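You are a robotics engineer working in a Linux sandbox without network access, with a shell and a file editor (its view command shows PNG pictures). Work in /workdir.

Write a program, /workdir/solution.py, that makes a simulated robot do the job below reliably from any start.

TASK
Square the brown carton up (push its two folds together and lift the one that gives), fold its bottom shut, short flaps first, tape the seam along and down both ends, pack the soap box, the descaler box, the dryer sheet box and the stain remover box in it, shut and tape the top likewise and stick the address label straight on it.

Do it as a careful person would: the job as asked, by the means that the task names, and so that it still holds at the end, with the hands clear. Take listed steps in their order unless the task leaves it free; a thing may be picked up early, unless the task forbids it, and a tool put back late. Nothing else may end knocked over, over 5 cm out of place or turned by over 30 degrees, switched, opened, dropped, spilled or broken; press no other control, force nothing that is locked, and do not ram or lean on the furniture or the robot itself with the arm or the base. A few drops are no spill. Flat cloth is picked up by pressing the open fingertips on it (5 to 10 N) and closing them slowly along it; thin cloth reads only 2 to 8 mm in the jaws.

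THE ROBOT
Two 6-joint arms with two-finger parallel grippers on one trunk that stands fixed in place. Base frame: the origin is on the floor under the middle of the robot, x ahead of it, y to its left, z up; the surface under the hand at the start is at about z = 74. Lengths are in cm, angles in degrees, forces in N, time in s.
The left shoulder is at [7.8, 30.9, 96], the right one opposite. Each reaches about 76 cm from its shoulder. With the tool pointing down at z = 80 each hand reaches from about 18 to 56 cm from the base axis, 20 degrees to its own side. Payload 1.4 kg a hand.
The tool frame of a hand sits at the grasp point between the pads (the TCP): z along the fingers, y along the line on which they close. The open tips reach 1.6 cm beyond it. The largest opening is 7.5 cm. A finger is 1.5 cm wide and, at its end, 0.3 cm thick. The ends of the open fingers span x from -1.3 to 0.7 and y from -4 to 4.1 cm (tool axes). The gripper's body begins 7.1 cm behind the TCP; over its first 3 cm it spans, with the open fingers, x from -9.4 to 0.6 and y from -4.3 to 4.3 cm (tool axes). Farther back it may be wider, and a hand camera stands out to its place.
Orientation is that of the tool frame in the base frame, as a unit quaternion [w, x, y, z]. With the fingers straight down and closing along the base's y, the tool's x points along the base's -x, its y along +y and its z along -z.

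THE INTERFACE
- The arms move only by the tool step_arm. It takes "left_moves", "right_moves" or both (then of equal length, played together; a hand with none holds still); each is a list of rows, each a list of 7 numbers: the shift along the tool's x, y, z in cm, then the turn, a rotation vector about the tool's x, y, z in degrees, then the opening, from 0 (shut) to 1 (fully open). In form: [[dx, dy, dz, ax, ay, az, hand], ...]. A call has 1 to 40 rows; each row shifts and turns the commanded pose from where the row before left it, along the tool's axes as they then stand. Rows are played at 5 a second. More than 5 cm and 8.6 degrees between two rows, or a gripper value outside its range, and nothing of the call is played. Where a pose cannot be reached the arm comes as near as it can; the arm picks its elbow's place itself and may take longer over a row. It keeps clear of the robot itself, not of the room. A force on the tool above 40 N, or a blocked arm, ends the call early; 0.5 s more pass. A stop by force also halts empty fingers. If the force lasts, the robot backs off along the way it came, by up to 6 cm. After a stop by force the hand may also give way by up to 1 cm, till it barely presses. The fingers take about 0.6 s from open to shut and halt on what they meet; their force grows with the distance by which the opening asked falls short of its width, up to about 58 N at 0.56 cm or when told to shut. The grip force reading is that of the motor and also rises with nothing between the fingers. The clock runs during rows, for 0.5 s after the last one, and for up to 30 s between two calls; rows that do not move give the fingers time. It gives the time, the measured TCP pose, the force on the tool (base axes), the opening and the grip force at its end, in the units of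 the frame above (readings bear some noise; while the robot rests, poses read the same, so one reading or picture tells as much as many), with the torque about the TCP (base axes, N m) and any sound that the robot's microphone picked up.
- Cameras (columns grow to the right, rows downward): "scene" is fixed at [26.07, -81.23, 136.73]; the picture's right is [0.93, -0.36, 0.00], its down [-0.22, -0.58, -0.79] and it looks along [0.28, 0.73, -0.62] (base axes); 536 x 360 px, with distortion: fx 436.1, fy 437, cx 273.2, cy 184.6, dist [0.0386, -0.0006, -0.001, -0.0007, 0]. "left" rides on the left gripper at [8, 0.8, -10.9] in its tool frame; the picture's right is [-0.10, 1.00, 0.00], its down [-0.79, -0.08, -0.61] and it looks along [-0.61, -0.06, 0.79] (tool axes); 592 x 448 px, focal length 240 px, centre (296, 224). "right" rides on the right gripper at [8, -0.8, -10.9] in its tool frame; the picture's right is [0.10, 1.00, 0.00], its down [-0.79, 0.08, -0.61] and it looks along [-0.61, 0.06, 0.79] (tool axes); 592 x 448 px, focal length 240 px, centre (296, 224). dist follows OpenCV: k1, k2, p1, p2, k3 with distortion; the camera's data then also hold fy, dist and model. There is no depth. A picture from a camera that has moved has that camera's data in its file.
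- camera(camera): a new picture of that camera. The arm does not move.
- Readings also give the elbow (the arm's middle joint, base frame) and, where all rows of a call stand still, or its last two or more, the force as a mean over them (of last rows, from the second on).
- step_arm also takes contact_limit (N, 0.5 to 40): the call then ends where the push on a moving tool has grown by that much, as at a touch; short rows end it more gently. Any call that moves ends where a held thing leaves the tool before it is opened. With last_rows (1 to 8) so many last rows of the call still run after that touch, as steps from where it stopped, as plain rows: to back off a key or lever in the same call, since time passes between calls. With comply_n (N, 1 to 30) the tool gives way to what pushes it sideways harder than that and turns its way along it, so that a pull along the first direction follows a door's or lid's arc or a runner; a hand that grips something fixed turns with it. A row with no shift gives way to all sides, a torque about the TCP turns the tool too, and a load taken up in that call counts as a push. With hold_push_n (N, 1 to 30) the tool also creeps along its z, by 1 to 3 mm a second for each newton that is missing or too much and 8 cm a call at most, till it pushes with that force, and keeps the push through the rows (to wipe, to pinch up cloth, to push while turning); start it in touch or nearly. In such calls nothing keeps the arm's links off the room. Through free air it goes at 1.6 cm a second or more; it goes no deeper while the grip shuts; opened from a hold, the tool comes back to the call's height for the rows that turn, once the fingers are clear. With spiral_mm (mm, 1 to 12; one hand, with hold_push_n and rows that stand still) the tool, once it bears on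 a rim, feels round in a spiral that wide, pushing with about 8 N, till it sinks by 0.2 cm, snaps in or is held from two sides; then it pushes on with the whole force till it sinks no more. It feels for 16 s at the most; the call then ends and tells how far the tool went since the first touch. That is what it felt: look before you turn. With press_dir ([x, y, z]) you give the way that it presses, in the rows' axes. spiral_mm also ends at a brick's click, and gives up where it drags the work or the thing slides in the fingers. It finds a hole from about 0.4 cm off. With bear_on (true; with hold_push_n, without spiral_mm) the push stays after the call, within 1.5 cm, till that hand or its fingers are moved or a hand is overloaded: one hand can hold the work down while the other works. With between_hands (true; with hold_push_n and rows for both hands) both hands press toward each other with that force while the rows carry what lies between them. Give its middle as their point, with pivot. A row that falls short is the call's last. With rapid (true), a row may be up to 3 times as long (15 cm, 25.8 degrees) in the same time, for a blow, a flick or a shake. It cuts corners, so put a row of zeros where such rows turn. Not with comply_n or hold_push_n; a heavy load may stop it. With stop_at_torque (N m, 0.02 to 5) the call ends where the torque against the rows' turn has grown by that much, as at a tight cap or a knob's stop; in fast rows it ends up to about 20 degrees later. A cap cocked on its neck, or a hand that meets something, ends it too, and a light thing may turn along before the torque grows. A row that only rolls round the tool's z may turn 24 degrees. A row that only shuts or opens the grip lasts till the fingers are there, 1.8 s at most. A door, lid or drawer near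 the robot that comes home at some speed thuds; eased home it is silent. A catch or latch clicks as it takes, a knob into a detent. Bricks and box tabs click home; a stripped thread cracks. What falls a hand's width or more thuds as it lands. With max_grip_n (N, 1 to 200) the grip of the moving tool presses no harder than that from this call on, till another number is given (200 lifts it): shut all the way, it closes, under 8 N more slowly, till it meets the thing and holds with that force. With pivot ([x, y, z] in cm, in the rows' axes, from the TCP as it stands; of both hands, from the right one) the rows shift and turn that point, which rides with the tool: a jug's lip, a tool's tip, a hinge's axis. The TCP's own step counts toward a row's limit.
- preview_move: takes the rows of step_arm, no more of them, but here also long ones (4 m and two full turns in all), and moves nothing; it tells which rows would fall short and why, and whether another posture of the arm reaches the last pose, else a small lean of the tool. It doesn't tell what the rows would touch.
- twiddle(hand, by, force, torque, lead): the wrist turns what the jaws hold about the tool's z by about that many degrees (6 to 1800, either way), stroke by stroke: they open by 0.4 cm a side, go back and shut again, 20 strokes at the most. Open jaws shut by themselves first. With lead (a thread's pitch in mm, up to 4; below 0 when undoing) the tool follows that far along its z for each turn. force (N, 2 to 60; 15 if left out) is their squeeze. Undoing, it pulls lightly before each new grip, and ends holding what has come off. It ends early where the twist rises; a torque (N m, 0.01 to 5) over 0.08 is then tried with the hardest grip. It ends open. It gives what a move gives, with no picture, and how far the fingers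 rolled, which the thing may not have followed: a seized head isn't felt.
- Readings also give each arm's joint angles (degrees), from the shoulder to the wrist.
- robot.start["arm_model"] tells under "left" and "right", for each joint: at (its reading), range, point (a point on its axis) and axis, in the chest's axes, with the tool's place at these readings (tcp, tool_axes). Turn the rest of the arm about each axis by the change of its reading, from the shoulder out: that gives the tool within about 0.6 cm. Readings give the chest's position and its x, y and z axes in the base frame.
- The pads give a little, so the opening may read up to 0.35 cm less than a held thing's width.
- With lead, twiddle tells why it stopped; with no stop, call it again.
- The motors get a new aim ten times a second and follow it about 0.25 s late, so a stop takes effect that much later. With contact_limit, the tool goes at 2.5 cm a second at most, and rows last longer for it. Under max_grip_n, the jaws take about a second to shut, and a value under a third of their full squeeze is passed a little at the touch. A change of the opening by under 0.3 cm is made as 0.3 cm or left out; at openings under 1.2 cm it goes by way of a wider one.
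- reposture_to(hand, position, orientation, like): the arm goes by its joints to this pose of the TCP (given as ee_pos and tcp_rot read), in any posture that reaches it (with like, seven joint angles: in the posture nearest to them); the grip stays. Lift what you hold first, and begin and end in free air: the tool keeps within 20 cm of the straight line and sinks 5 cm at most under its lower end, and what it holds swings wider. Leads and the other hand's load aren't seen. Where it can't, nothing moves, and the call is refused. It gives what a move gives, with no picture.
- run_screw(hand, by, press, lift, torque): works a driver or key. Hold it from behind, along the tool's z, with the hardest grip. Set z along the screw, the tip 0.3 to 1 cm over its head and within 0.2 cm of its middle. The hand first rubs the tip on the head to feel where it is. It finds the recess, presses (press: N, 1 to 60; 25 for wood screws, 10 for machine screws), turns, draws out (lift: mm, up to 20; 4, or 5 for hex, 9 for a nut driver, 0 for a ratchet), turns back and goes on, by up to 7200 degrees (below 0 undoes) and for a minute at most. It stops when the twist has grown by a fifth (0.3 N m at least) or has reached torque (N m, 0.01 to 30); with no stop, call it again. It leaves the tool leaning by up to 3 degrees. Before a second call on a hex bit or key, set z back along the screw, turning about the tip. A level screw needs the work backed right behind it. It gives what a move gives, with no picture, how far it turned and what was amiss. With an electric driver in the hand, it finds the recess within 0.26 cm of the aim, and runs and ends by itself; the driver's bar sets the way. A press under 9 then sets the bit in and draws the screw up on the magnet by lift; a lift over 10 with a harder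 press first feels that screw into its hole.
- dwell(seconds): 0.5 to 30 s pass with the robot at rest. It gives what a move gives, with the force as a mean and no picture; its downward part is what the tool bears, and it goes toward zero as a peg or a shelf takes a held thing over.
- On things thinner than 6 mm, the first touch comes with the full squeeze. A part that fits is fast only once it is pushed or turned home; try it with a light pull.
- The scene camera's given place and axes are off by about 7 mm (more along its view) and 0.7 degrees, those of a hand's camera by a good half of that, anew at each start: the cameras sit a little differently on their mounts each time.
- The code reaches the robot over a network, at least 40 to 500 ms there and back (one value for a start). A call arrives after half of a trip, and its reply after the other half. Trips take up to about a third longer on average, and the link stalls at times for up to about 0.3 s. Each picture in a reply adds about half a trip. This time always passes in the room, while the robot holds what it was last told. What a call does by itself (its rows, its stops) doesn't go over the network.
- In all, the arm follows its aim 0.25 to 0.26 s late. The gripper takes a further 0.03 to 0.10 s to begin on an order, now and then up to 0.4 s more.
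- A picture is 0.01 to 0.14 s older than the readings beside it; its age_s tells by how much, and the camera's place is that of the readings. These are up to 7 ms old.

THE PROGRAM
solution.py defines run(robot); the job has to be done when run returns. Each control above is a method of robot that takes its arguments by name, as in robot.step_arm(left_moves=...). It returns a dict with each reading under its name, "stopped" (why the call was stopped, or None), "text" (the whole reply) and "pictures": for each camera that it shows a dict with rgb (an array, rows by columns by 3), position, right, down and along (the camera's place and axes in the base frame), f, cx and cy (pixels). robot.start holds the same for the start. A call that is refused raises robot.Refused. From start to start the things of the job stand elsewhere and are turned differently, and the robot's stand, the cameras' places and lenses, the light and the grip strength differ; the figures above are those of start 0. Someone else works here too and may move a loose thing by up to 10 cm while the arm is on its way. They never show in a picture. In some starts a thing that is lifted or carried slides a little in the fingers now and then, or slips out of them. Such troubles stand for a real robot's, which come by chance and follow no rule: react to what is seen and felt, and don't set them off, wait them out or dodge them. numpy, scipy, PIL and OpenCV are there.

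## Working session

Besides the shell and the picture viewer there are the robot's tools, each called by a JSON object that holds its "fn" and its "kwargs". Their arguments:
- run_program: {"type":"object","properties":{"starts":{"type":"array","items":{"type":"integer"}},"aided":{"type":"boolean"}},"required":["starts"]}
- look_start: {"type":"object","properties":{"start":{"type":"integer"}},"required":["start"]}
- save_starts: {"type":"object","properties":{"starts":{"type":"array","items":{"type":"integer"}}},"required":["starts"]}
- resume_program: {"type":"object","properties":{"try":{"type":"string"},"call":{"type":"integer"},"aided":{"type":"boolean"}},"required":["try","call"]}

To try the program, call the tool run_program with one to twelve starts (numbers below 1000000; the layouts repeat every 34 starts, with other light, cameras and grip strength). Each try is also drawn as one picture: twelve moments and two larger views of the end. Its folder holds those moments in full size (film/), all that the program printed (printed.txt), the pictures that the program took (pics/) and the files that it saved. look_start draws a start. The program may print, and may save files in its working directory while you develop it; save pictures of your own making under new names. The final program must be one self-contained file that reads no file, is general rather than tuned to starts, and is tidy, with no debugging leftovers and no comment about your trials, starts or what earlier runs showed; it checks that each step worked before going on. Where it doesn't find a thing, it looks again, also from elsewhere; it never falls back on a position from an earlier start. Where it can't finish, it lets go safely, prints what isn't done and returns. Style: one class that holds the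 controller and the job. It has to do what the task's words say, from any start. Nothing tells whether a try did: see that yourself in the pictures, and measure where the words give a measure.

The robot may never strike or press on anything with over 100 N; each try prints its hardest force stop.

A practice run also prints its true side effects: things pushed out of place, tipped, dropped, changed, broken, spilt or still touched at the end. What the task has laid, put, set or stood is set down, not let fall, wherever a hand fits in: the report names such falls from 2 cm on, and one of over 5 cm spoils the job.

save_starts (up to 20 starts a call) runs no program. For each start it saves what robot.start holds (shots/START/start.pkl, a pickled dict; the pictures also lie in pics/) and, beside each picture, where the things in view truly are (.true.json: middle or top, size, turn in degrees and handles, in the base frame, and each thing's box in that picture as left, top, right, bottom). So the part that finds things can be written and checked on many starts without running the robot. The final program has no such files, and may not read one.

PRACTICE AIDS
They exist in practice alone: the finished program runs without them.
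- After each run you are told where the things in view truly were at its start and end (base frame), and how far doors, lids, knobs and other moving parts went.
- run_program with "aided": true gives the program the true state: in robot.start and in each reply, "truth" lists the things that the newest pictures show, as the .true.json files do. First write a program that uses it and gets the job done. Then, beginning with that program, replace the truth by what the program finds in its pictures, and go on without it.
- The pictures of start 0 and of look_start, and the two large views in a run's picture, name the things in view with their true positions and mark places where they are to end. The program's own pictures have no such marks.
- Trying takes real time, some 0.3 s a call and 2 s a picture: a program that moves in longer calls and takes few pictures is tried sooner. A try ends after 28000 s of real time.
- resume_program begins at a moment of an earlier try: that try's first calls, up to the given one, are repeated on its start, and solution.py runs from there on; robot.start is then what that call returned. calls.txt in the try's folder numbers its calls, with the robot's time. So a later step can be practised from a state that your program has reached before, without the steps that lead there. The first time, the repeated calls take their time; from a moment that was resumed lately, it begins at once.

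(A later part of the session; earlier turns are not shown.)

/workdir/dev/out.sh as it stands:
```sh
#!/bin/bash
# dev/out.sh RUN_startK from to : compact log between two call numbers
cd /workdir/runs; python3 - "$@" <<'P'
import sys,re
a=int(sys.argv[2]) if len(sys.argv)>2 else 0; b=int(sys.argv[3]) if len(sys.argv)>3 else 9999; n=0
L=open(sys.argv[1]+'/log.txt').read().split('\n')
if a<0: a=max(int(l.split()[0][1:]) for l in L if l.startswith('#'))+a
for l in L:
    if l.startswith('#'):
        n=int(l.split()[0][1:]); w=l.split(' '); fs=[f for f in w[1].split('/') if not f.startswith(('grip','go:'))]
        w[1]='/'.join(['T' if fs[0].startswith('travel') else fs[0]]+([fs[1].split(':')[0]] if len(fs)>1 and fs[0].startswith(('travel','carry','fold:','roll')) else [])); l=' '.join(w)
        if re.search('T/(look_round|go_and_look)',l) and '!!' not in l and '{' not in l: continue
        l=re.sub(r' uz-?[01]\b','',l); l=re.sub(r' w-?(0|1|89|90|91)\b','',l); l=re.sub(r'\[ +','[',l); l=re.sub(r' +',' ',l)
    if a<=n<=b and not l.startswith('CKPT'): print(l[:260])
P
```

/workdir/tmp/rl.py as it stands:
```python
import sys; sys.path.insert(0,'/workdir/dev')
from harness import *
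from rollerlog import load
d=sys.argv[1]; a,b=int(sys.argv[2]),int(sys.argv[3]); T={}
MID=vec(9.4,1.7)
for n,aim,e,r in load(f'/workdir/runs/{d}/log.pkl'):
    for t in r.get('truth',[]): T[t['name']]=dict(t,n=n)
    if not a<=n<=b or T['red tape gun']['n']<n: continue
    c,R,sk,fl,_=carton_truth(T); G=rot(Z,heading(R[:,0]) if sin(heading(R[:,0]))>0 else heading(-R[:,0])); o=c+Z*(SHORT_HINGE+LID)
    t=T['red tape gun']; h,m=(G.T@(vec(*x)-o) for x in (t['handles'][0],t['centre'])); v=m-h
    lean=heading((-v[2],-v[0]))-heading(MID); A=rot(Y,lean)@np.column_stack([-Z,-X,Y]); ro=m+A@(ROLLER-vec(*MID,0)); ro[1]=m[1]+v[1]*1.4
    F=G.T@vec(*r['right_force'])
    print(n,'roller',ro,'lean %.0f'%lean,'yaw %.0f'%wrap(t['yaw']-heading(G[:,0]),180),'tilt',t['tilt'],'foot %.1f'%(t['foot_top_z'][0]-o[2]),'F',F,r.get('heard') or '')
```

```bash
cd /workdir && cat dev/pic.py; python dev/pic.py 2 1.3 082_start18:166-167 082_start19:486-487; cat src/d_vision.py
```

```text
"""dev/pic.py cols scale RUN:call[,call...] ... : montage of the program's pictures by the log's call numbers (or lo-hi ranges, with /camera)"""
import sys,pickle,cv2; sys.path.insert(0,'/workdir/dev')
from mont import mont
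ims=[]
for a in sys.argv[3:]:
    run,sel=a.split(':'); sel,_,cam=sel.partition('/'); R=[[int(x) for x in s.split('-')] for s in sel.split(',')]
    f=open(f'/workdir/runs/{run}/shots.pkl','rb')
    while True:
        try: d=pickle.load(f)
        except EOFError: break
        if any(r[0]<=d['n']<=r[-1] for r in R) and d['camera'][0] in (cam or 'lrs'):
            im=d['pic']['rgb'][...,::-1].copy()
            if d['camera']!='scene': im=cv2.rotate(im,cv2.ROTATE_180)
            cv2.putText(im,f"{run[4:]} {d['n']} {d['camera']}",(4,16),0,0.55,(0,255,255),1,cv2.LINE_AA); ims.append(im)
mont(ims[:12],int(sys.argv[1]),'/workdir/tmp/m.png',float(sys.argv[2]))

    # ------------------------------------------------------------------ looking

    def view(self, camera, picture):
        """A picture with its colours, its camera and the part of it that the robot leaves open."""
        logs = np.log(cv2.GaussianBlur(np.asarray(picture['rgb'], np.float32), (0, 0), 0.7) + 6)
        view = SimpleNamespace(
            camera=camera, light=logs.mean(-1), evidence={}, position=vec(*picture['position']),
            axes=np.column_stack([picture['right'], picture['down'], picture['along']]),
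            focal=vec(picture['f'], picture.get('fy', picture['f'])), middle=vec(picture['cx'], picture['cy']) - 0.5,
            bulge=picture.get('dist', [0])[0], links=np.zeros((6, 30)), play=np.repeat((0.05, 0.03), 3))
        view.pivot = view.position
        if camera != 'scene':
            tcp, axes = self.read_pose(camera)
            view.pivot, view.play = tcp, np.repeat((0.4, 0.15), 3)
            view.links[:, OFFSETS[camera]] = jacobian(camera, inverse(camera, tcp, axes)[0])
        swing = np.radians(np.cross(view.axes.T, view.pivot - view.position).T)
        view.links[:, MOUNTS[camera]] = np.block([[view.axes, np.zeros((3, 3))], [swing, view.axes]])
        view.nudge = view.links @ self.errors.mean

        tint = logs[..., [0, 2]] - logs[..., 1:2]
        table = project(view, GRID[22:52, 17:108].reshape(-1, 3))
        samples = np.column_stack([sample(np.ascontiguousarray(plane), table) for plane in (tint[..., 0], tint[..., 1], view.light)])
        samples = samples[(norm(samples[:, :2] - TABLE_TINT - self.casts.get(camera, 0)) < 0.11) & (samples[:, 2] > 4)]
        if len(samples) > 200:
            self.casts.setdefault(camera, np.median(samples[:, :2], 0) - TABLE_TINT)
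        view.level = np.median(samples[:, 2]) if len(samples) > 30 else 4.75
        tint = tint - self.casts.get(camera, 0)
        view.saturation, view.hue = norm(tint), heading(np.moveaxis(tint, -1, 0))

        solids = []
        for hand in OTHER:
            tcp, axes = self.pose(hand)
            if hand == camera:
                finger = FINGER + Y * self.gap(hand) / 2
                solids += [tcp + part @ axes.T for part in (finger, finger * vec(1, -1, 1), PALM)]
                continue
            for centre, radius in zip(*self.balls(hand, inverse(hand, tcp, axes)[0], self.gap(hand) / 7.5)):
                if (centre - view.position) @ view.axes[:, 2] > radius:
                    solids.append(centre + (radius + 1) * RING @ view.axes.T)
        view.open = 1 - cv2.dilate(cover(view, solids), np.ones((9, 9)))
        view.past_carton = 1 - cover(view, [block(*self.obstacles['carton'])] if self.skew < FLAT_SKEW else [])
        return view

    def look(self, *cameras):
        return [self.view(camera, self.robot.camera(camera=camera)['pictures'][camera]) for camera in cameras]

    def go_and_look(self, hand, attempt=0, tilt=45, distance=22, height=101):
        """Bring a free hand to where its camera sees its own end of the carton; each attempt tries another side."""
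        target = self.centre
        facing = (heading(self.axes[:, 0]) - 40 if hand == RIGHT else heading(target - MOUNT[hand]) - 15) + (0, -25, 20)[attempt % 3]
        options = [(0.05 * abs(turn) + 0.1 * abs(nearer),
                    (vec(*target[:2], height) - rot(Z, facing + turn) @ X * (distance - nearer), down(facing + turn, tilt - nearer)))
                   for turn in range(-60, 61, 15) for nearer in (0, 6, -6, -12)]
        pose = self.choose(hand, options, lambda pose: [(*pose, 1)], room=3)
        if pose is not None and norm(self.tip(hand) - pose[0]) > 2:
            self.travel(hand, *pose, 1)

    def look_round(self, attempt=0):
        """Pictures of the whole table, from both hands and from the scene camera."""
        views = []
        self.free_hands(LEFT, RIGHT)
        for places, tilt in (({RIGHT: -45, LEFT: 3}, 24), ({LEFT: 24, RIGHT: -18}, 38)):
            for hand, y in places.items():
                y += (0, 7, -7)[attempt % 3]
                self.travel(hand, vec(26 + tilt / 6 + 3 * attempt, y, 103), down((y - MOUNT[hand][1]) / 4, tilt), 1)
            views += self.look(LEFT, RIGHT, 'scene')
        return views

    def trust(self, fit, least):
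        """Whether enough of a fit's outline was found. A good fit also tells how the cameras sit."""
        if fit and fit.found > 0.7:
            self.learn(*fit.lesson)
        return bool(fit) and fit.found > least

    def seek(self, views, colour, shapes, height, side, yaws):
        """Find a thing anywhere on the table: the best fit of its shapes round the patches of its colour."""
        def patches(view, colour, width):
            picture = (share(view, colour) * in_sight(view, colour)).astype(np.float32)
            return cv2.GaussianBlur(sample(picture, project(view, GRID + Z * height)), (0, 0), width)

        maps = [patches(view, colour, side / 2.5) for view in views]
        if colour in COMPANIONS:
            maps = [np.sqrt(own * patches(view, COMPANIONS[colour], 4)) for own, view in zip(maps, views)]
        density, fits = np.mean(maps, 0) * self.on_table, []
        for attempt in range(4):
            cell = np.unravel_index(density.argmax(), density.shape)
            if density[cell] < 0.01 or any(fit.found > 0.6 for fit in fits):
                break
            density = density * (norm(GRID - GRID[cell]) > side + 1)
            for variant, shape in enumerate(shapes):
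                fits.append(locate(views, self.errors, colour, shape, [vec(*GRID[cell][:2], yaw) for yaw in yaws], (5, 5, 20), min(10, side)))
                fits[-1].variant = variant
        return max(fits, key=lambda fit: fit.found, default=None)

    def find(self, what, views, *wanted, least=0.4):
        """Seek a thing in these pictures and then in new ones, from other places."""
        for attempt in range(3):
            fit = self.seek(views if views and not attempt else self.look_round(attempt), *wanted)
            if self.trust(fit, least):
                return fit
        raise RuntimeError(f'the {what} was not found')

    def find_flat_carton(self, views=None):
        self.set_carton(vec(45, 0, 0), rot(Z, 90) @ rot(X, -90), FLAT_SKEW, OPEN, OPEN)
        shape = [lambda values: self.carton_shape((*values, FLAT_SKEW, 0, 0))]
        self.take_carton_pose(*self.find('flat carton', views, 'carton', shape, 0.5, 18, range(40, 141, 10), least=0.55).values, FLAT_SKEW)

    def find_gun(self, views=None):
        """Seek the gun in these pictures or, to begin with, from above the right part of the table."""
        if not views:
            self.set_gun(*self.gun)
            self.free_hands(RIGHT)
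            self.travel(RIGHT, vec(36, self.gun_home[1] / 2 - 24, 102), down(-8, 22), 1)
        self.set_gun(*self.find('tape gun', views or self.look(RIGHT, 'scene'), 'gun', [gun_shape], 5, 6, range(-30, 330, 10), least=0.5).values)

    def find_box(self, name, views=None):
        sizes = [BOXES[name][order] for order in ([[0, 1, 2]] if views else [[0, 1, 2], [0, 2, 1], [1, 2, 0]])]
        fit = self.find(name, views, name, [lying(size) for size in sizes], 2, 5, range(0, 180, 20), least=0.45)
        self.set_box(name, fit.values, fit.values[2], sizes[fit.variant])

    def find_label(self, views=None):
        self.set_label(*self.find('label', views, 'label', [label_shape], LABEL_HEIGHT, 7, range(-45, 46, 15)).values)

    def bare_table(self, views):
        return np.max([sample(evidence(view, 'table'), project(view, GRID)) for view in views], 0) > 0.5

    def survey(self):
        """Find the table, the things of the job and what else stands about."""
        first = [self.view(camera, picture) for camera, picture in self.robot.start['pictures'].items()]
        views = self.look_round()
        bare = cv2.morphologyEx(self.bare_table(views).astype(np.uint8), cv2.MORPH_OPEN, np.ones((5, 5)))
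        outlines = cv2.findContours(bare, cv2.RETR_EXTERNAL, cv2.CHAIN_APPROX_SIMPLE)[0]
        corners = np.vstack([part for part in outlines if cv2.contourArea(part) > 100])
        self.on_table = cv2.fillConvexPoly(0 * bare, cv2.convexHull(corners), 1).astype(np.float32)
        self.find_flat_carton(views)
        self.find_gun(views)
        self.find_label(views)
        for name in BOXES:
            self.find_box(name, views)
        for view in first + views:
            view.nudge = view.links @ self.errors.mean
        things = [block(centre, axes, half + 1.5) for centre, axes, half in self.obstacles.values()]
        xs, ys, bare = GRID[:, 0, 0], GRID[0, :, 1], self.bare_table(first + views)
        strange = ~bare & (np.max([sample(view.open * (1 - cover(view, things)), project(view, GRID)) for view in views], 0) > 0.9)
        middle = np.abs(ys + 15) < 42
        self.table_edge = xs[(bare[:, middle].mean(1) > 0.35).argmax()]
        back = min(xs[(xs > self.table_edge + 30) & (strange[:, middle].sum(1) > 18)], default=xs[-1])
        left = min(ys[(ys > 20) & (strange[(xs > self.table_edge + 3) & (xs < back - 4)].sum(0) > 2)], default=ys[-1])
        self.obstacles['back'] = (vec(back + 20, 0, TABLE), np.eye(3), vec(20, 100, 27))
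        self.obstacles['left'] = (vec(self.table_edge + 30, left + 20, TABLE), np.eye(3), vec(30, 20, 7))
        self.gun_home = self.gun
        self.choose_spot()

    def carton_shape(self, values):
        """Walls and flaps of the carton, from its place, heading, skew and the upper long flaps' angles."""
        x, y, yaw, skew, far, near = values
        across, plates = rot(Z, -skew) @ Y, []
        long, short = CREASES
        walls = [(X * long, across, short, SHORT_HINGE), (-X * long, -across, short, SHORT_HINGE),
                 (-across * short, X, long, HALF_HIGH), (across * short, -X, long, HALF_HIGH)]
        for (middle, along, half, hinge), upper, lower in zip(walls, (*self.upper[:2], far, near), self.lower):
            inward = vec(-along[1], along[0], 0)
            plates.append(block(middle - inward * CARD / 2, np.column_stack([along, inward, Z]), vec(half, CARD / 2, hinge)))
            for end, angle in ((1, upper), (-1, lower)):
                ray, inner = (inward * sin(a) + end * Z * cos(a) for a in (angle, angle + 90))
                plates.append(block(middle + end * Z * hinge + (ray * FLAP - inner * CARD) / 2,
                                    np.column_stack([along, inner, ray]), vec(half - 0.25, CARD / 2, FLAP / 2)))
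        centre, axes = self.carton_pose(x, y, yaw, skew)
        return [centre + plate @ axes.T for plate in plates]

    def carton_pose(self, x, y, yaw, skew):
        """Centre and axes of the carton, resting on the table the way it does."""
        if self.axes[2, 2] < 0.5:
            height = CARD + CREASES[1] * cos(skew)
        else:
            height = HALF_HIGH + (CARD if self.lower == SHUT else FLAP)
        return vec(x, y, TABLE + height), rot(Z, yaw - heading(self.axes[:, 0])) @ self.axes

    def take_carton_pose(self, x, y, yaw, skew):
        self.set_carton(*self.carton_pose(x, y, yaw, skew), skew)

    def fit_carton(self, views, radius, skews=(0,), flaps=None):
        yaw = heading(self.axes[:, 0])
        guesses = [vec(*self.centre[:2], yaw + turn, self.skew + skew, *angles)
                   for turn in ((0, -12, 12, -24, 24) if radius > 5 else (0,)) for skew in skews for angles in flaps or [self.upper[2:]]]
        loose = 12 if 10 < self.upper[2] < 80 or flaps else 3
        skew = 0.1 if self.skew == FLAT_SKEW else 2 if max(self.upper + self.lower) > 60 else 10
        return locate(views, self.errors, 'carton', self.carton_shape, guesses, (4, 4, 10, skew, loose, loose), radius)

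    def look_at_carton(self, hands=(LEFT, RIGHT), attempt=0):
        for hand in hands:
            self.go_and_look(hand, attempt)
        return self.look('scene', *hands)

    def see_carton(self, hands=(LEFT, RIGHT), skews=(0,), flaps=None, views=None):
        """Find the carton about where it is expected. Returns the views that show it."""
        for attempt in range(3):
            views = views if views and not attempt else self.look_at_carton(hands, attempt)
            for radius in (4, 12):
                fit = self.fit_carton(views, radius, (0, -12, 12, -24, 24) if attempt and max(self.upper + self.lower) < 60 else skews, flaps)
                if self.trust(fit, 0.6):
                    self.take_carton_pose(*fit.values[:4])
                    if flaps or 10 < self.upper[2] < 80:
                        self.set_carton(upper=SHUT if fit.values[4:].min() > 70 else (*TENT[:2], *fit.values[4:]))
                    return fit.views
        raise RuntimeError('the carton is not standing as it should')

    def see_how_it_lies(self):
        """Find the carton with one end taped, whether it stands or lies; the tape tells which end that is."""
        centre, frame = self.centre, self.axes
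        for attempt in range(3):
            views, results = self.look_at_carton(attempt=attempt), []
            for pitch, ends in product((0, -90), ((OPEN, SHUT), (SHUT, OPEN))):
                self.set_carton(centre, frame @ rot(X, pitch), 0, *ends)
                fit = self.fit_carton(views, 8)
                self.take_carton_pose(*fit.values[:4])
                legs = self.tape_found(fit.views, 1 if self.upper == SHUT else -1)[0, 1:]
                results.append((fit.found + 0.15 * (sum(legs) + (not results)), fit, (self.centre, self.axes, self.skew, *ends)))
                self.trace(f'lies {pitch} {ends[0][0]} q{fit.found:.2f} {vec(*legs)}')
                if results[-1][0] > 1.05:
                    break
            score, fit, state = max(results, key=lambda result: result[0])
            self.set_carton(*state)
            if score > 0.75 and self.trust(fit, 0.6):
                return
        raise RuntimeError('the carton is not standing as it should')

    def tape_found(self, views, end=1):
        """Shares of the seam and of the left and right leg, at this end of the carton, that show tape and that show none."""
        strips = [(Z * end, [vec(u, 0, end * (HALF_HIGH + 0.3)) for u in np.linspace(-9.5, 9.5, 14)])]
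        strips += [(X * side, [vec(side * (HALF_LONG + 0.2), 0, end * (HALF_HIGH - w)) for w in (0.6, 1.2, 1.8, 2.4, 3)]) for side in (1, -1)]
        shares = []
        for normal, strip in strips:
            points = self.centre + (vec(*strip)[:, None] + vec(-0.8, 0.8, -5, 5)[:, None] * Y) @ self.axes.T
            taped, seen = np.zeros((2, len(strip)), bool)
            for view in views:
                sight = view.position - points.mean((0, 1))
                facing = sight @ self.axes @ normal / norm(sight)
                if facing > 0.15:
                    colour, light, free = (sample(np.float32(plane), project(view, points)) for plane in (view.saturation, view.light, view.open))
                    card, card_light, free = np.median(colour[:, 2:]), np.median(light[:, 2:]), free.min(1) > 0.9
                    deeper = colour[:, :2].min(1) > max(0.5, card + 0.1)
                    shining = (colour[:, :2].max(1) < card - 0.05) & (light[:, :2].min(1) > card_light + 0.15)
                    taped |= free & (deeper | shining)
                    seen |= free & (facing > 0.3)
            shares.append((taped.mean(), (seen & ~taped).mean()))
        return vec(*shares).T

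    def see_tape(self):
        """Whether tape shows all along the upper seam and on the left end, where it ends."""
        views = []
        for attempt in range(3):
            self.go_and_look(RIGHT, attempt)
            self.go_and_look(LEFT, attempt, height=self.at(0, 0, 13)[2], distance=19, tilt=38)
            views += self.see_carton(flaps=[SHUT[2:], TENT[2:]], views=self.look('scene', LEFT, RIGHT))
            taped, bare = self.tape_found(views)[:, :2]
            self.trace(f'tape {taped} bare {bare}')
            if taped.min() > 0.7 or (attempt and bare.max() > 0.35):
                break
        return bare.max() < 0.35 and self.upper == SHUT

    def glance(self, *cameras):
        """Update the carton's pose from where the cameras happen to be. False if they do not show it."""
        fit = self.fit_carton(self.look(*cameras, 'scene'), 4)
        if not self.trust(fit, 0.6):
            return False
        self.take_carton_pose(*fit.values[:4])
        return True

    def see_seam(self):
        """Whether both long flaps lie flat under the left hand: no card shows where they would stand."""
        fit = self.fit_carton(self.look(LEFT, 'scene'), 3, flaps=[(90, 90), (45, 75), (75, 46)])
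        if fit.found < 0.55:
            return False
        self.take_carton_pose(*fit.values[:4])
        view, standing = fit.views[0], False
        beside = view.open * (1 - cv2.dilate(cover(view, self.carton_shape((*fit.values[:4], 90, 90))), np.ones((9, 9))))
        for side in (-1, 1):
            pixels = project(view, vec(*[self.at(u, side * (HALF_SHORT - r * sin(a)), LID + r * cos(a))
                                         for a in (46, 54) for u in range(-4, 11) for r in range(1, 7)]))
            card = sample(np.float32(share(view, 'carton')), pixels)[sample(beside, pixels) > 0.9]
            standing |= card.sum() > 0.75 * len(card) + 1
        self.set_carton(upper=TENT if standing else SHUT)
        return not standing

    def see_inside(self, name):
        """The share of each quarter of the carton's floor that this box covers, as seen from above."""
        view, shares = self.look(RIGHT)[0], []
        for end, side in QUARTERS:
            pixels = project(view, vec(*[self.at(end * u, side * v, -5.5) for u in np.arange(0.5, 10) for v in np.arange(0.5, 7)]))
            shares.append(sample(np.float32(share(view, name)), pixels).sum() / max(20, sample(view.open, pixels).sum()))
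        self.trace(f'inside {name} {np.round(vec(*shares) * 100)}')
        return shares

    def see_again(self, hand, colour, shape, values, least):
        """Place and heading of a thing that the hand is about to take, or None if it is not there."""
        views = self.look(hand, 'scene')
        for radius, turns in ((3, (0,)), (12, range(-45, 46, 15))):
            fit = locate(views, self.errors, colour, shape, [vec(*values) + turn * Z for turn in turns], (3, 3, 15), radius)
            if fit.doubt[:2].max() < 1 and self.trust(fit, least):
                return fit.values
        return None

    def see_gun(self):
        values = self.see_again(RIGHT, 'gun', gun_shape, self.gun, 0.5)
        if values is None:
            self.find_gun()
        else:
            self.set_gun(*values)

    def see_box(self, hand, name):
        centre, axes, _ = self.obstacles[name]
        values = self.see_again(hand, name, lying(self.sizes[name]), (*centre[:2], heading(axes[:, 0])), 0.38)
        if values is None:
            self.find_box(name)
        else:
            self.set_box(name, values, values[2])

    def see_label(self):
        values = self.see_again(LEFT, 'label', label_shape, (*self.label[0][:2], self.label[1]), 0.45)
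        if values is None:
            self.find_label()
        else:
            self.set_label(*values)
```

View /workdir/tmp/m.png

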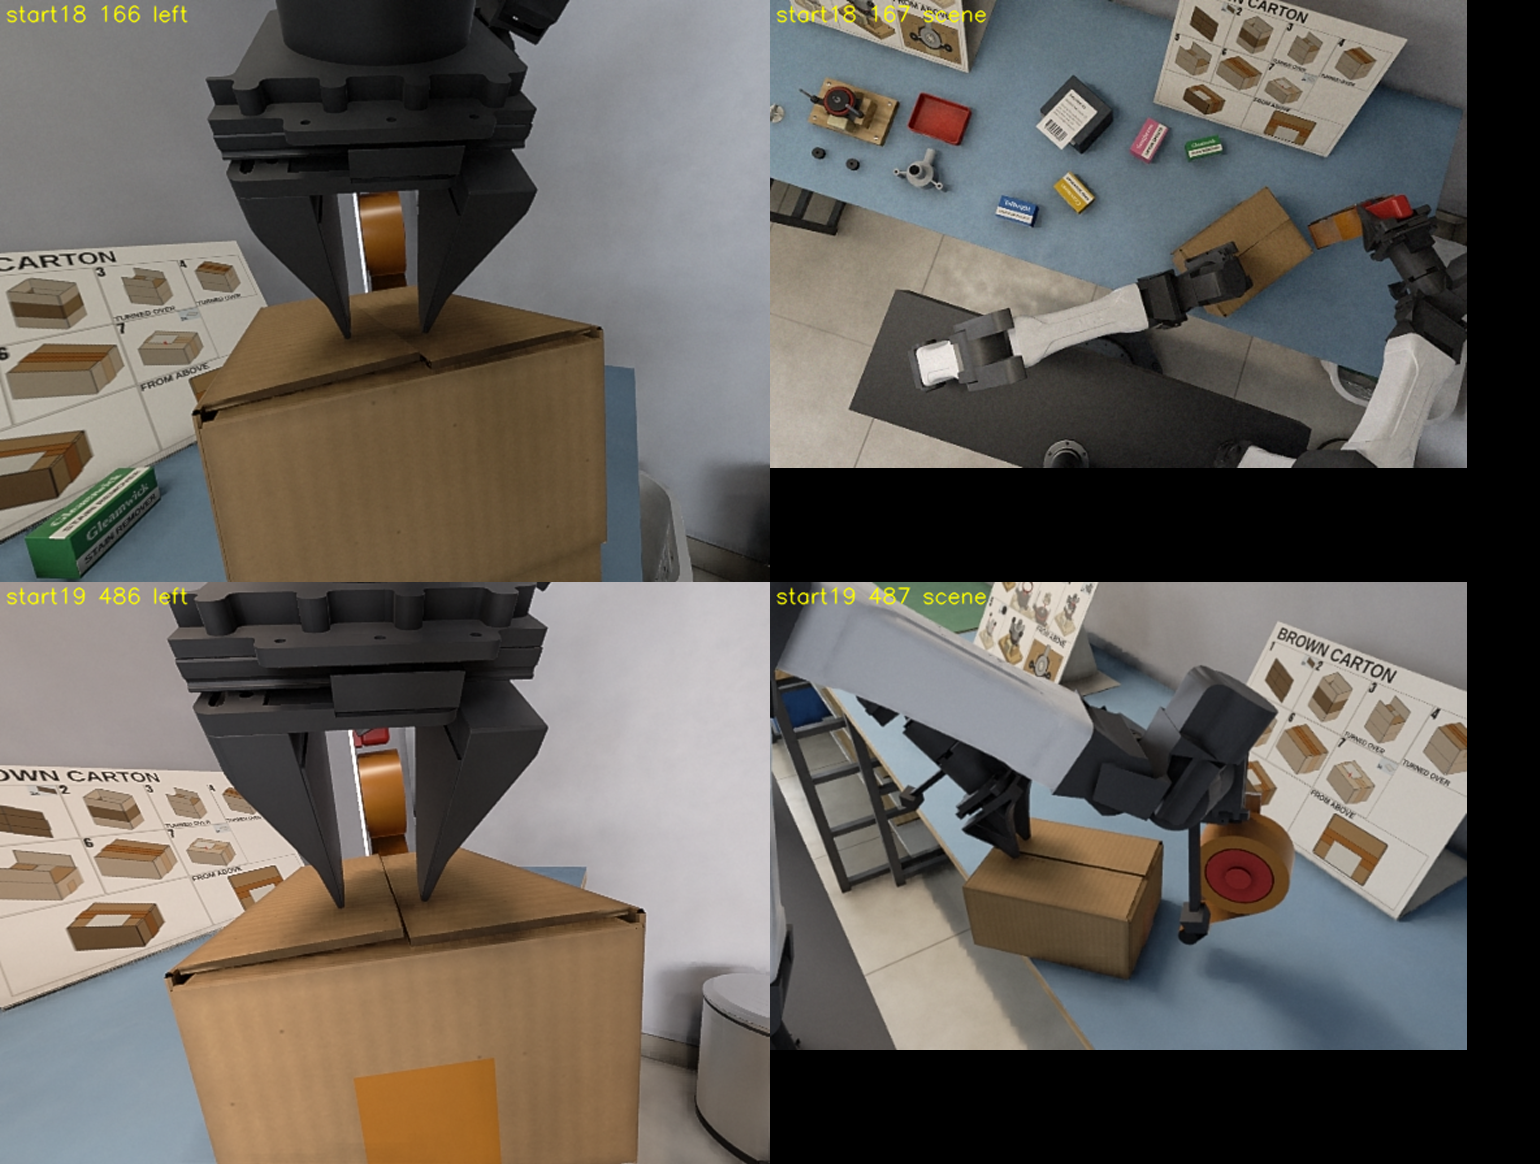

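```bash
cd /workdir && dev/out.sh 082_start18 138 160 | cut -c1-170; cat src/b_vision.py
```

```text
#138 reach:518 L[40.8 -14.9 97.7] e0.3 F2 g7.46 C[43.7 -20.3 86.6] y130 sk-1 bB38 
#139 press_long_flaps:1371 L[41.2 -15.2 96.2] e1.4 F2 g7.46 C[43.7 -20.3 86.6] y130 sk-1 bB43 
#140 press_long_flaps:1371 L[41.4 -15.1 94.9] e3.4 F4 g7.47 C[43.7 -20.3 86.6] y130 sk-1 bB52 
#141 press_long_flaps:1371 L[41.1 -15.3 93.4] e6.1 F8 g6.44 C[43.7 -20.3 86.6] y130 sk-1 bB77 
#142 press_long_flaps:1371 L[40.7 -15.5 92.7] e11.7 F18 g3.34 C[43.6 -20.3 86.6] y131 sk-1 bB88 
#143 shut_far_flap:1361 R[43. -29.3 97.9] e0.3 F4 g0.00 C[43.1 -20.7 86.6] y130 sk-1 bB88 bt-4 
== tape
       gun way 2:[ 54.3 -52.  255.3] 0:[ 54.3 -52.  255.3]
#144 T/grasp_gun R[49.4 -50.7 85. ] e0.2 F4 g7.50 C[43.1 -20.7 86.6] y130 sk-1 bB88 bt-4 
   saw gun moved [ 0.1 -0.7  0.1] err [ 0.7 -0.2  0.5] q0.80
#147 reach:518 R[50.4 -51.4 80.1] e0.4 F1 g7.50 C[43.1 -20.7 86.6] y130 sk-1 bB88 bt-4 
#148 reach:518 R[50.8 -51.3 75.1] e0.2 F1 g7.50 C[43.1 -20.7 86.6] y130 sk-1 bB88 bt-4 
#149 grasp_gun:1454 R[50.9 -51.3 75. ] e0.2 F1 g2.18 C[43.1 -20.7 86.6] y130 sk-1 bB88 bt-4 
#150 bring_gun:1486 R[54.9 -40.5 75. ] e1.4 F2 g2.18 C[44.9 -19.9 86.6] y144 sk2 bB88 
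#151 lay_gun_down:1470 R[54.7 -40.2 74.9] e0.1 F1 g2.18 C[44.9 -19.9 86.6] y144 sk2 bB88 
#152 release_gun:1466 R[54.7 -40.1 75. ] e0.1 F1 g7.50 C[44.9 -19.9 86.6] y144 sk2 bB88 
#153 release_gun:1467 R[54.9 -39.1 81.3] e0.6 F3 g7.50 C[44.9 -20. 86.6] y144 sk2 bB88 
       gun way 0:[ 54.3 -52.  255.3]
#154 T/grasp_gun R[55.2 -42.5 81.3] e1.3 F6 g7.48 C[44.8 -20. 86.6] y144 sk2 bB88 
   saw gun moved [-0.   0.2  0.1] err [ 1.  -0.2  1.5] q0.82
#157 reach:518 R[55.1 -42.5 80.3] e1.2 F3 g7.48 C[44.8 -20. 86.6] y144 sk2 bB88 
#158 reach:518 R[55.2 -42.5 79.7] e1.9 F5 g7.47 C[44.8 -20. 86.6] y144 sk2 bB88 
#159 reach:518 R[55.1 -42.5 79.9] e2.8 F7 g7.45 C[44.8 -20. 86.6] y144 sk2 bB88 
#160 reach:518 R[54.2 -43.7 75.9] e3.3 F5 g7.46 C[44.7 -20.1 86.6] y144 sk2 


# Colours as (hue, its spread, least saturation) of the logarithms of red and of blue over green.
COLOURS = {'carton': (-55, 19, 0.25), 'tape': (-58, 16, 0.75), 'gun': (-8, 17, 0.5), 'table': (145, 30, 0.12),
           'soap box': (-84, 11, 0.35), 'descaler box': (143, 25, 0.42),
           'dryer sheet box': (30, 20, 0.22), 'stain remover box': (-152, 25, 0.25)}
COMPANIONS = {'label': 'feeder', 'gun': 'tape'}  # the colour that goes with a thing's own
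DISC = cv2.getStructuringElement(cv2.MORPH_ELLIPSE, (5, 5))
TABLE_TINT = vec(-0.16, 0.11)
CORNERS = vec(*[(x, y, z) for x in (-1, 1) for y in (-1, 1) for z in (-1, 1)])
RING = np.column_stack([cos(np.arange(0, 360, 24)), sin(np.arange(0, 360, 24)), np.zeros(15)])
FINGER = vec((0.6, 0, 1.6), (-1, 0, 1.6), (-1, 0.3, 1.6), (0.6, 0, -7.1), (0.6, 3, -5.8), (0.6, 3, -7.1), (-9, 0, -6.3))
PALM = vec(-4.4, 0, -10) + CORNERS * vec(5, 4.6, 3.3)


def ramp(value, middle, width):
    return np.clip((value - middle) / width + 0.5, 0, 1)


def project(view, points, nudge=None):
    """Pixels of points; the nudge is how far the camera is turned about its pivot and shifted."""
    nudge = view.nudge if nudge is None else nudge
    local = ((points - view.pivot - nudge[3:]) @ spin(nudge[:3]) + view.pivot - view.position) @ view.axes
    xy = local[..., :2] / np.maximum(local[..., 2:], 0.5)
    return xy * (1 + view.bulge * np.minimum((xy**2).sum(-1, keepdims=True), 1)) * view.focal + view.middle


def sample(image, pixels):
    """The image's values at these pixels, zero outside of it."""
    flat = np.clip(pixels, -9, 2000).reshape(-1, 1, 2).astype(np.float32)
    parts = [cv2.remap(image, flat[i:i + 30000], None, cv2.INTER_LINEAR) for i in range(0, len(flat), 30000)]
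    return np.concatenate(parts or [np.zeros(0)]).reshape(pixels.shape[:-1])


def cover(view, solids):
    """Mask of what these convex solids hide."""
    mask = np.zeros(view.light.shape, np.float32)
    for solid in solids:
        hull = cv2.convexHull(project(view, solid).astype(np.float32))
        cv2.fillConvexPoly(mask, np.round(hull * 8).astype(np.int32), 1, shift=3)
    return mask


def share(view, colour):
    """How much each pixel has of this colour."""
    if colour == 'label':
        return ramp(view.light - view.level, 0.1, 0.3) * (1 - ramp(view.saturation, 0.15, 0.06))
    if colour == 'feeder':
        return 1 - ramp(view.light - view.level, -0.6, 0.3)
    hue, spread, least = COLOURS[colour]
    return ramp(view.saturation, least, 0.35 * least) * (1 - ramp(np.abs(wrap(view.hue - hue)), spread, 8))


def in_sight(view, colour):
    """Where in the picture neither the robot nor the carton hides things of this colour."""
    return view.open if colour == 'carton' else view.open * view.past_carton


def evidence(view, colour):
    """Picture that is 1 on things of this colour, -1 on others and 0 where it cannot be told."""
    if colour not in view.evidence:
        own, coloured = share(view, colour), ramp(view.saturation, 0.27, 0.1)
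        other = np.maximum(coloured, share(view, 'table'))
        if colour not in BOXES:
            other = np.maximum(other, ramp(view.light, 4.4, 0.2))
        if colour == 'table':
            own = own * (1 - share(view, 'descaler box')) * (1 - share(view, 'feeder'))
        telling = (own - other * (1 - own)) * ramp(view.light, 2.6, 0.3) if colour in COLOURS else 2 * own - 1
        if colour in BOXES:  # they have white bands and lettering
            telling = (telling + 0.7 * (1 - other) * (1 - own) * ramp(view.light - view.level, -1, 0.3)).astype(np.float32)
            telling = cv2.morphologyEx(cv2.morphologyEx(telling, cv2.MORPH_CLOSE, DISC), cv2.MORPH_OPEN, DISC)
        view.evidence[colour] = (telling * in_sight(view, colour)).astype(np.float32)
    return view.evidence[colour]


def outline(view, solids, spacing=5):
    """Points on the silhouette of convex solids, as weights of their corners, and its outward normals."""
    corners = np.vstack(solids)
    pixels, ahead = project(view, corners), (corners - view.position) @ view.axes[:, 2] > 2
    weights, normals, first = [np.zeros((0, len(corners)))], [np.zeros((0, 2))], 0
    for solid in solids:
        hull = first + cv2.convexHull(pixels[first:first + len(solid)].astype(np.float32), returnPoints=False)[:, 0]
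        first += len(solid)
        for a, b in zip(hull, np.roll(hull, -1)):
            edge = pixels[b] - pixels[a]
            if ahead[a] and ahead[b] and norm(edge) > 2:
                count = int(np.clip(norm(edge) / spacing, 1, 30))
                t = (np.arange(count) + 0.5) / count
                weights.append(np.zeros((count, len(corners))))
                weights[-1][:, a], weights[-1][:, b] = 1 - t, t
                normals.append(np.tile(vec(edge[1], -edge[0]) / norm(edge), (count, 1)))
    weights, normals = np.vstack(weights), np.vstack(normals)
    outside = sample(cover(view, solids), project(view, weights @ corners) + 2.5 * normals) < 0.5
    return weights[outside], normals[outside]


def match_edges(view, colour, solids, reach):
    """For points of the silhouette that are in sight: weights, normals, where the edge was found and how plain it is."""
    weights, normals = outline(view, solids)
    pixels, steps = project(view, weights @ np.vstack(solids)), np.arange(-reach - 3, reach + 3.1, 0.5)
    profiles = sample(evidence(view, colour), pixels[:, None] + normals[:, None] * steps[:, None])
    windows, taper = np.lib.stride_tricks.sliding_window_view(profiles, 13, axis=1), vec(1, 2, 3, 3, 3, 2) / 14
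    inside, outside = windows[..., :6] @ taper, -windows[..., :6:-1] @ taper
    plain = np.minimum(inside, outside)
    best = (inside + outside + plain - 0.2 * np.abs(steps[6:-6]) / reach).argmax(1)
    seen = np.abs(profiles[:, 2 * reach - 1:2 * reach + 14]).mean(1) > 0.45
    plain = plain[np.arange(len(best)), best]
    keep = seen | (plain > 0.3)
    return weights[keep], normals[keep], (pixels + normals * steps[6 + best, None])[keep], plain[keep]


def search(view, colour, solids, shifts):
    """How well the solids, moved by each of the shifts, explain the picture."""
    weights, normals = outline(view, solids, 8)
    if len(weights) < 6:
        return np.zeros(len(shifts))
    points, picture = weights @ np.vstack(solids), cv2.blur(evidence(view, colour), (3, 3))
    pixels = project(view, points + shifts[:, None])
    margin = np.clip(0.9 * view.focal[0] / norm(points.mean(0) - view.position), 2.5, 7) * normals
    inside, outside = sample(picture, pixels - margin), sample(picture, pixels + margin)
    return (inside - 0.7 * outside * np.maximum(inside, 0.3)).mean(1) / 1.7


def locate(views, errors, colour, shape, guesses, leeway, radius):
    """Fit a shape to its outline in several pictures, each of whose cameras may be a little off.

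    shape(values) gives convex solids; the first two values are its place, which is sought within the
    radius round each guess. The result has the values, the cameras' nudges and the share of the outline found.
    """
    links, play = np.vstack([view.links for view in views]), np.concatenate([view.play for view in views])
    nudges, spread = links @ errors.mean, links @ errors.spread @ links.T + np.diag(play**2)
    steps = np.linspace(-radius, radius, 2 * min(radius, 8) + 1)
    shifts = vec(*[(x, y, 0) for x in steps for y in steps])
    near, best = [], None
    for view, nudge, variance in zip(views, nudges.reshape(-1, 6), np.diag(spread).reshape(-1, 6)):
        view.nudge = nudge
        sway = np.radians(np.sqrt(variance[:3].max())) * norm(vec(*guesses[0][:2], TABLE) - view.pivot)
        near.append(norm(shifts[:, None] - shifts) < min(1 + 3 * sway, 7))
    for guess in guesses:
        scores = vec(*[search(view, colour, shape(guess), shifts) for view in views]) - 0.004 * norm(shifts)
        total = sum(np.where(close, np.maximum(score, 0), 0).max(1) + 0.2 * score for score, close in zip(scores, near))
        if best is None or total.max() > best[0]:
            best = (total.max(), guess, total.argmax(), scores)
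    _, start, index, scores = best
    own = [np.where(close[index], score, -9).argmax() if score[close[index]].max() > 0.15 else index for score, close in zip(scores, near)]
    count, fitted = len(start), [SimpleNamespace(**vars(view)) for view in views]
    state = prior = np.r_[start[:2] + shifts[index, :2], start[2:], nudges]
    firmness = block_diag(np.diag(1 / vec(*leeway)**2), np.linalg.inv(spread))
    for turn, reach in enumerate((7, 7, 5, 3, 3, 2)):
        solids = shape(state[:count])
        matches = [match_edges(view, colour, [solid + (shifts[i] - shifts[index]) * (turn == 0) for solid in solids], reach)
                   for view, i in zip(fitted, own)]

        def misfit(values, corners=np.vstack(solids)):
            return np.concatenate([((project(view, weights @ corners, nudge) - found) * normals).sum(1) for view, nudge,
                                   (weights, normals, found, _) in zip(views, values[count:].reshape(-1, 6), matches)])

        trust = np.concatenate([ramp(plain, 0.35, 0.3) / (1 + len(plain) / 25) for *_, plain in matches])
        misses, probes = misfit(state), state + 0.01 * np.eye(len(state))
        slopes = (np.column_stack([misfit(probe, np.vstack(shape(probe[:count]))) for probe in probes[:count]]
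                                  + [misfit(probe) for probe in probes[count:]]) - misses[:, None]) / 0.01
        step = 0 * state
        for scale in ((30, 8, 3) if turn == 0 else (reach, reach / 2, reach / 2)):
            weighted = slopes.T * trust / (1 + ((misses + slopes @ step) / scale)**2)
            normal = weighted @ slopes + firmness
            step = np.linalg.solve(normal, firmness @ (prior - state) - weighted @ misses)
        state = state + step
        for view, nudge in zip(fitted, state[count:].reshape(-1, 6)):
            view.nudge = nudge
    plain, covariance = np.concatenate([plain for *_, plain in matches]), np.linalg.inv(normal)
    return SimpleNamespace(values=state[:count], doubt=np.sqrt(np.diag(covariance))[:count], views=fitted,
                           lesson=(links, play, state[count:], covariance[count:, count:]),
                           found=((plain > 0.25) & (np.abs(misses + slopes @ step) < 1.8)).sum() / (len(plain) + 5))


def block(centre, axes, half):
    return centre + (CORNERS * half) @ axes.T


def lying(size, height=TABLE):
    """Shape of a block on the table, from its place and heading."""
    return lambda values: [block(vec(*values[:2], height + size[2] / 2), rot(Z, values[2]), size / 2)]


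def label_shape(values):
    return lying(LABEL, TABLE + LABEL_HEIGHT)(values)


def gun_shape(values):
    """The tape gun's red parts, its handle and the hub of its roll, from the roll's place and the heading."""
    roll, axes = vec(*values[:2], TABLE + GUN_HEIGHT), rot(Z, values[2])
    return [block(roll + axes @ (HANDLE[0] - ROLL), axes, HANDLE[1]), roll + HUB[0] * Z + HUB[1] * RING]
```

```bash
cd /workdir && python tmp/rl.py 082_start15 238 250; grep -n "saw\|table\|edge" runs/082_start15/log.txt | cut -c1-200 | head -40; sed -n 140,200p dev/harness.py
```

```text
239 roller [-13.5   1.2  -5.3] lean 4 yaw -5 tilt 90 foot -6.6 F [ 1.1 -0.6 -4.7] 
240 roller [-12.3   0.9  -5.6] lean 3 yaw 6 tilt 90 foot -6.9 F [-6.8  0.1 -3.2] 
241 roller [-12.2   0.7  -4.3] lean 6 yaw 1 tilt 90 foot -5.6 F [-7.  -0.  -4.2] rip
242 roller [-12.1   0.9  -2.5] lean 14 yaw -2 tilt 90 foot -4.0 F [-5.9  0.5 -3.5] rip
243 roller [-12.2   0.9  -2. ] lean 17 yaw -3 tilt 90 foot -3.5 F [-0.4  0.4 -4.9] 
244 roller [-12.9   0.9   1.8] lean 25 yaw -2 tilt 90 foot 0.1 F [-0.7 -1.5 -3.5] 
245 roller [-10.6   0.8   1.2] lean 25 yaw -3 tilt 90 foot -0.4 F [-1.1 -0.1 -3.3] 
246 roller [-10.2   1.    1.2] lean 26 yaw -3 tilt 90 foot -0.5 F [0.6 1.1 6. ] rip
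247 roller [-12.2   2.3  -0.4] lean 27 yaw -10 tilt 87 foot -2.2 F [-4.4 -1.3 -0.7] 
248 roller [-12.3   4.8  -3.9] lean 26 yaw -23 tilt 83 foot -5.7 F [-7.1  1.1  0.2] snap
249 roller [-12.5   5.3  -3.8] lean 29 yaw -27 tilt 82 foot -5.6 F [-9.2  2.1 -0.3] 
250 roller [-12.4   5.3  -3.8] lean 29 yaw -26 tilt 82 foot -5.6 F [-9.6  0.5 -1.8] 
7:   cart[-1.6 -0.2 -0.1] gun[-1.5 -0.5  0.4] labe[-1.2 -0.4 -0.6] soap[-1.   0.1 -2.3] desc[-1.  -0.1 -0.8] drye[-1.1 -0.3 -0.5] stai[-1.1 -0.6  0.2] edge 19 back 66 left 35
13:   saw dryer sheet box moved [ 0.5  0.2 -0.6] err [-0.6 -0.2 -1.1] q0.89
25:   saw stain remover box moved [ 0.9 -0.2 -0.5] err [-0.3 -0.8 -0.2] q0.80
43:   saw folds True [-0.8 -0.5 -1.3] q0.74 offsets [-1.9  0.1  0.7 -3.2 -1.9 -0.7 -0.8  1.4 -1.   6.2  1.  -0.2]
45:       table left -0.37 lag 2.44
46:       table right -0.32 lag 1.69
58:   saw soap box moved [ 0.5 -0.   0.6] err [-0.5  0.1 -1.7] q0.92
71:   saw folds True [-1.  -0.4 -1.4] q0.87 offsets [-2.  -0.7  1.4 -3.4 -1.7 -0.6 -1.1  0.8 -1.   6.5  0.7 -0.3]
73:       table left -0.23 lag 1.39
74:       table right 0.08 lag 1.80
89:   saw carton: moved [-2.5  1.7  0.2] err [-1.2 -0.7 -0. ] yaw -2.0 skew -0.5 flaps [-1.5 -0.1] q0.80
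102:   saw carton: moved [-0.6 -2.3 -0.4] err [-1.4 -1.2 -0. ] yaw -2.2 skew -0.2 flaps [-0.9 -0.9] q0.87
118:   saw carton: moved [ 1.4 -0.7  0. ] err [-1.2 -1.2 -0.2] yaw -1.9 skew 0.6 flaps [1.3 2.2] q0.88
130:   saw carton: moved [ 0.1 -1.   0. ] err [-1.2 -1.2 -0.2] yaw -1.8 skew 0.3 flaps [0.8 2.5] q0.85
136:   saw carton: moved [ 0.6 -0.2  0. ] err [-1.  -1.3 -0.2] yaw -2.2 skew 1.7 flaps [-0.5  1. ] q0.82
166:   saw carton: moved [-0.1  1.   0. ] err [-0.9 -0.9 -0.2] yaw -4.0 skew 0.5 flaps [1.7 0.2] q0.75
203:   saw carton: moved [-0.1  0.6  0. ] err [-1.4 -1.  -0.6] yaw -1.6 skew 0.9 flaps [44.1 -8.8] q0.73
245:   saw gun moved [-1.  -1.3 -2.2] err [-2.5 -1.9 -1.7] q0.82
255:   saw gun moved [-0.2  0.6 -0.1] err [-2.9 -1.8 -1.7] q0.80
263:   saw carton: moved [0. 0. 0.] err [-2.3 -2.6 -0.2] yaw -16.9 skew -1.9 flaps [95.7 91.7] q0.53
267:   saw carton: moved [0.8 1.4 0. ] err [-1.2 -1.6 -0.2] yaw -2.9 skew -0.7 flaps [88.3 89.7] q0.63
275:   saw carton: moved [0.2 0.5 0. ] err [-1.2 -1.4 -0.2] yaw -3.9 skew -1.1 flaps [93.8 92.8] q0.85
class Dev(Packer):
    """truth in place of vision"""
    def __init__(s,robot,load=None):
        px=Proxy(robot); px.p=s
        if px.mock: robot.p=s
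        else:
            LOG[0]=open('log.txt','w')
            if not load: pickle.dump({k:v for k,v in robot.start.items()},open('start.pkl','wb'))
        Packer.__init__(s,px)
        if load:
            d=pickle.load(open(load,'rb')); px.n=d.pop('n'); T=d.pop('T'); px.T={**T,**{k:dict(v,n=px.n) for k,v in px.T.items()}} if not px.mock else T
            r=d.pop('reading'); s.__dict__.update(d); s.on_table=np.float32(s.on_table)
            if px.mock or 'left_ee_pos' not in s.reading: s.reading=r
    def state(s): return {k:v for k,v in s.__dict__.items() if k not in SKIP}
    def save(s,name):
        if s.robot.mock: return
        pickle.dump(dict(s.state(),n=s.robot.n,T=s.robot.T,reading={k:v for k,v in s.reading.items() if k!='pictures'}),open(f'{name}.pkl','wb')); print('CKPT',name,'call',s.robot.n)
    def shoot(s,*cams):
        for c in cams: s.robot.camera(camera=c)
    def true_carton(s):
        p,R,sk,fl,n=carton_truth(s.robot.T)
        if n<s.robot.n-3: print('   stale truth',n)
        for flip in (np.diag([1,1,1]),np.diag([1,-1,-1]),np.diag([-1,-1,1]),np.diag([-1,1,-1])):
            if np.trace(s.axes.T@R@flip)>2: break
        R=R@flip
        return p,heading(R[:,0]),sk*(-flip[0,0]*flip[1,1])
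    def trust(s,fit,least):
        s.q=fit.found if fit else 0; return Packer.trust(s,fit,least)
    def fit_carton(s,*a,**k):
        f=Packer.fit_carton(s,*a,**k); s.q=f.found; s.flaps_seen=f.values[4:]
        if f.found<0.6: print('   low carton fit q%.2f'%f.found,f.values)
        return f
    def report_carton(s,before):
        p,yaw,sk=s.true_carton(); print('   saw carton: moved',s.centre-before,'err',s.centre-p,'yaw %.1f skew %.1f'%(wrap(heading(s.axes[:,0])-yaw),s.skew-sk),'flaps',s.flaps_seen,'q%.2f'%s.q)
    def see_carton(s,hands=(LEFT,RIGHT),skews=(0,),flaps=None,views=None):
        if s.robot.mock:
            for h in hands*(views is None): s.go_and_look(h)
            return []
        b=s.centre; v=Packer.see_carton(s,hands,skews,flaps,views); s.report_carton(b); return v
    def see_how_it_lies(s):
        if s.robot.mock: return s.see_carton()
        b=s.centre; Packer.see_how_it_lies(s); s.report_carton(b)
    def tape_found(s,*a): return vec((1,1,1),(0,0,0)) if s.robot.mock else Packer.tape_found(s,*a)
    def see_seam(s):
        if s.robot.mock: s.set_carton(upper=SHUT); return True
        b=s.centre; r=Packer.see_seam(s); s.report_carton(b); return r
    def glance(s,*c):
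        if s.robot.mock: return True
        b=s.centre; r=Packer.glance(s,*c)
        if s.skew>70: print('   saw folds',r,thing_error(s,s.robot.T,'carton'),'q%.2f'%s.q,'offsets',s.errors.mean[:12])
        else: s.report_carton(b)
        return r
    def checked(s,name,f,*a):
        if s.robot.mock: return
        b=belief(s,name); f(s,*a); print('   saw',name,'moved',belief(s,name)-b,'err',thing_error(s,s.robot.T,name),'q%.2f'%s.q)
    def see_inside(s,name): return [0.5,0,0,0] if s.robot.mock else Packer.see_inside(s,name)
    def see_label(s): s.checked('label',Packer.see_label)
    def see_gun(s): s.checked('gun',Packer.see_gun)
    def see_box(s,hand,name): s.checked(name,Packer.see_box,hand,name)
    def look(s,*c):
        return [] if s.robot.mock else Packer.look(s,*c)
```

```bash
cd /workdir && dev/out.sh 082_start18 329 361 | cut -c1-190
```

```text
   saw carton: moved [1.6 2.1 0. ] err [ 0.9 -0.4 -0.2] yaw -0.1 skew -0.4 flaps [87.4 85.6] q0.89
       tape [1. 1.] bare [0. 0.]
== turn_over
#333 T/carry L[34.3 -8.6 89.6] e0.3 F1 g0.00 C[45. -18. 86.6] y140 sk2 
#334 T/carry R[57.4 -27.9 89.5] e0.5 F7 g0.00 C[45. -18. 86.6] y140 sk2 
#335 carry:1635/shift L[37.4 -11.2 86. ] e1.1 F2 g0.00 R[54.3 -25.6 85.3] e0.7 F0 g0.00 C[44.7 -17.7 86.7] y140 sk2 
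#336 carry:1637/shift L[37.4 -11.3 86. ] e3.8 F6 g0.00 R[54.2 -25.4 85.4] e2.4 F5 g0.00 C[44.6 -17.8 86.7] y140 sk2 
#337 carry:1637/shift L[37.4 -11.1 86. ] e4.2 F4 g0.00 R[53.8 -25.8 86. ] e2.4 F7 g0.00 C[44.3 -17.9 87. ] y139 uz-2 sk2 
#338 carry:1637/shift L[39.5 -9.5 85.9] e3.6 F7 g0.00 R[48.8 -29.5 86.3] e2.7 F6 g0.00 C[43.1 -18.7 87.2] y115 uz-3 sk2 
#339 carry:1637/shift L[42.7 -9.8 86.1] e2.5 F6 g0.00 R[42.8 -31.8 86.2] e2.4 F5 g0.00 C[41.9 -20. 87.2] y90 uz-3 sk2 
#340 carry:1637/shift L[42.9 -10. 86. ] e2.0 F6 g0.00 R[42.9 -32. 85.8] e2.6 F6 g0.00 C[42. -20.3 86.9] y90 uz-2 sk2 
#341 carry:1638/shift L[43. -5.7 88.8] e0.5 F2 g0.00 R[42.9 -36. 88.9] e0.5 F2 g0.00 C[42. -20.3 86.6] y90 sk2 
   saw carton: moved [-0.2  0.3  0. ] err [ 0.8 -0.4 -0.2] yaw 0.4 skew -0.0 flaps [89.6 90. ] q0.87
#347 T/carry L[42.9 -5.2 86.7] e0.5 F2 g0.00 C[42. -20.3 86.6] y90 sk2 
#348 T/carry R[42.9 -36.2 86.2] e0.2 F3 g0.00 C[42. -20.3 86.6] y90 sk2 
#349 carry:1635/turn_over L[42.8 -9.6 83. ] e0.8 F2 g0.00 R[42.6 -31.8 82.4] e0.7 F2 g0.00 C[42. -20.2 86.6] y90 sk2 
#350 carry:1637/turn_over L[42.8 -9.7 83.1] e1.8 F5 g0.00 R[42.7 -31.7 82.5] e1.6 F5 g0.00 C[42.1 -20.1 86.7] y90 sk2 
#351 carry:1637/turn_over L[42.9 -9.8 83.1] e3.4 F7 g0.00 R[42.7 -31.7 82.5] e2.9 F6 g0.00 C[42.1 -20.2 86.7] y89 sk2 
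#352 carry:1637/turn_over L[42.2 -9.5 83. ] e4.4 F7 g0.00 R[42.6 -31.3 84.4] e2.4 F6 g0.00 C[41.7 -19.4 87.7] y91 uz-5 sk2 
#353 carry:1637/turn_over L[43. -9.8 86.7] e3.4 F6 g0.00 R[42.9 -31.5 86.9] e2.4 F5 g0.00 C[45. -20.3 83. ] y89 w163 sk2 
#354 carry:1637/turn_over L[43.1 -10.2 89.1] e2.7 F5 g0.00 R[42.7 -31.3 89.4] e1.9 F4 g0.00 C[46.3 -20.6 82.2] y92 w179 sk2 
#355 carry:1637/turn_over L[43.1 -10.2 89.1] e2.7 F5 g0.00 R[42.8 -31.3 89.3] e1.9 F6 g0.00 C[46.4 -20.6 82.2] y93 uz2 w179 sk2 
#356 carry:1637/turn_over L[43.1 -10.3 87.2] e2.3 F6 g0.00 R[43.5 -31.2 89. ] e2.9 F14 g0.00 C[46.9 -20.5 81.9] y94 w180 sk2 
#357 carry:1637/turn_over L[43.3 -10. 84.5] e2.7 F6 g0.00 R[44.9 -30.7 88.8] e6.0 F21 g0.00 C[47.6 -19.7 81.9] y97 w-180 sk2 
#358 carry:1637/turn_over L[43.1 -10. 83. ] e2.4 F9 g0.00 R[44.7 -30.5 88.6] e7.2 F24 g0.00 C[47.6 -19.7 81.9] y97 w-180 sk2 
#359 carry:1638/turn_over L[43.1 -5.7 86.7] e0.4 F3 g0.00 R[43.5 -35.7 88.5] e1.5 F4 g0.00 C[48.1 -22.8 84.8] y95 uz17 w-179 sk2 rt-3 
#361 T/go_and_look R[32.8 -33.3 100.9] e0.1 F1 g7.48 C[55.9 -21.3 81.9] y43 w-180 sk3 rt-11 {'heard': 'thud'}
   low carton fit q0.35 [ 52.1 -16.6  55.6  -1.2  -0.9   1. ]
       lies 0 0 q0.35 [0. 0.]
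   low carton fit q0.28 [ 52.  -18.2  63.4  -0.7  90.9  91.5]
       lies 0 90 q0.28 [0. 0.]
   low carton fit q0.35 [ 55.1 -18.6  55.5  -0.6  -0.   -0.4]
       lies -90 0 q0.35 [0. 1.]
   low carton fit q0.40 [ 50.1 -15.4  55.3   1.4  89.1  88.2]
       lies -90 90 q0.40 [0. 0.]
```

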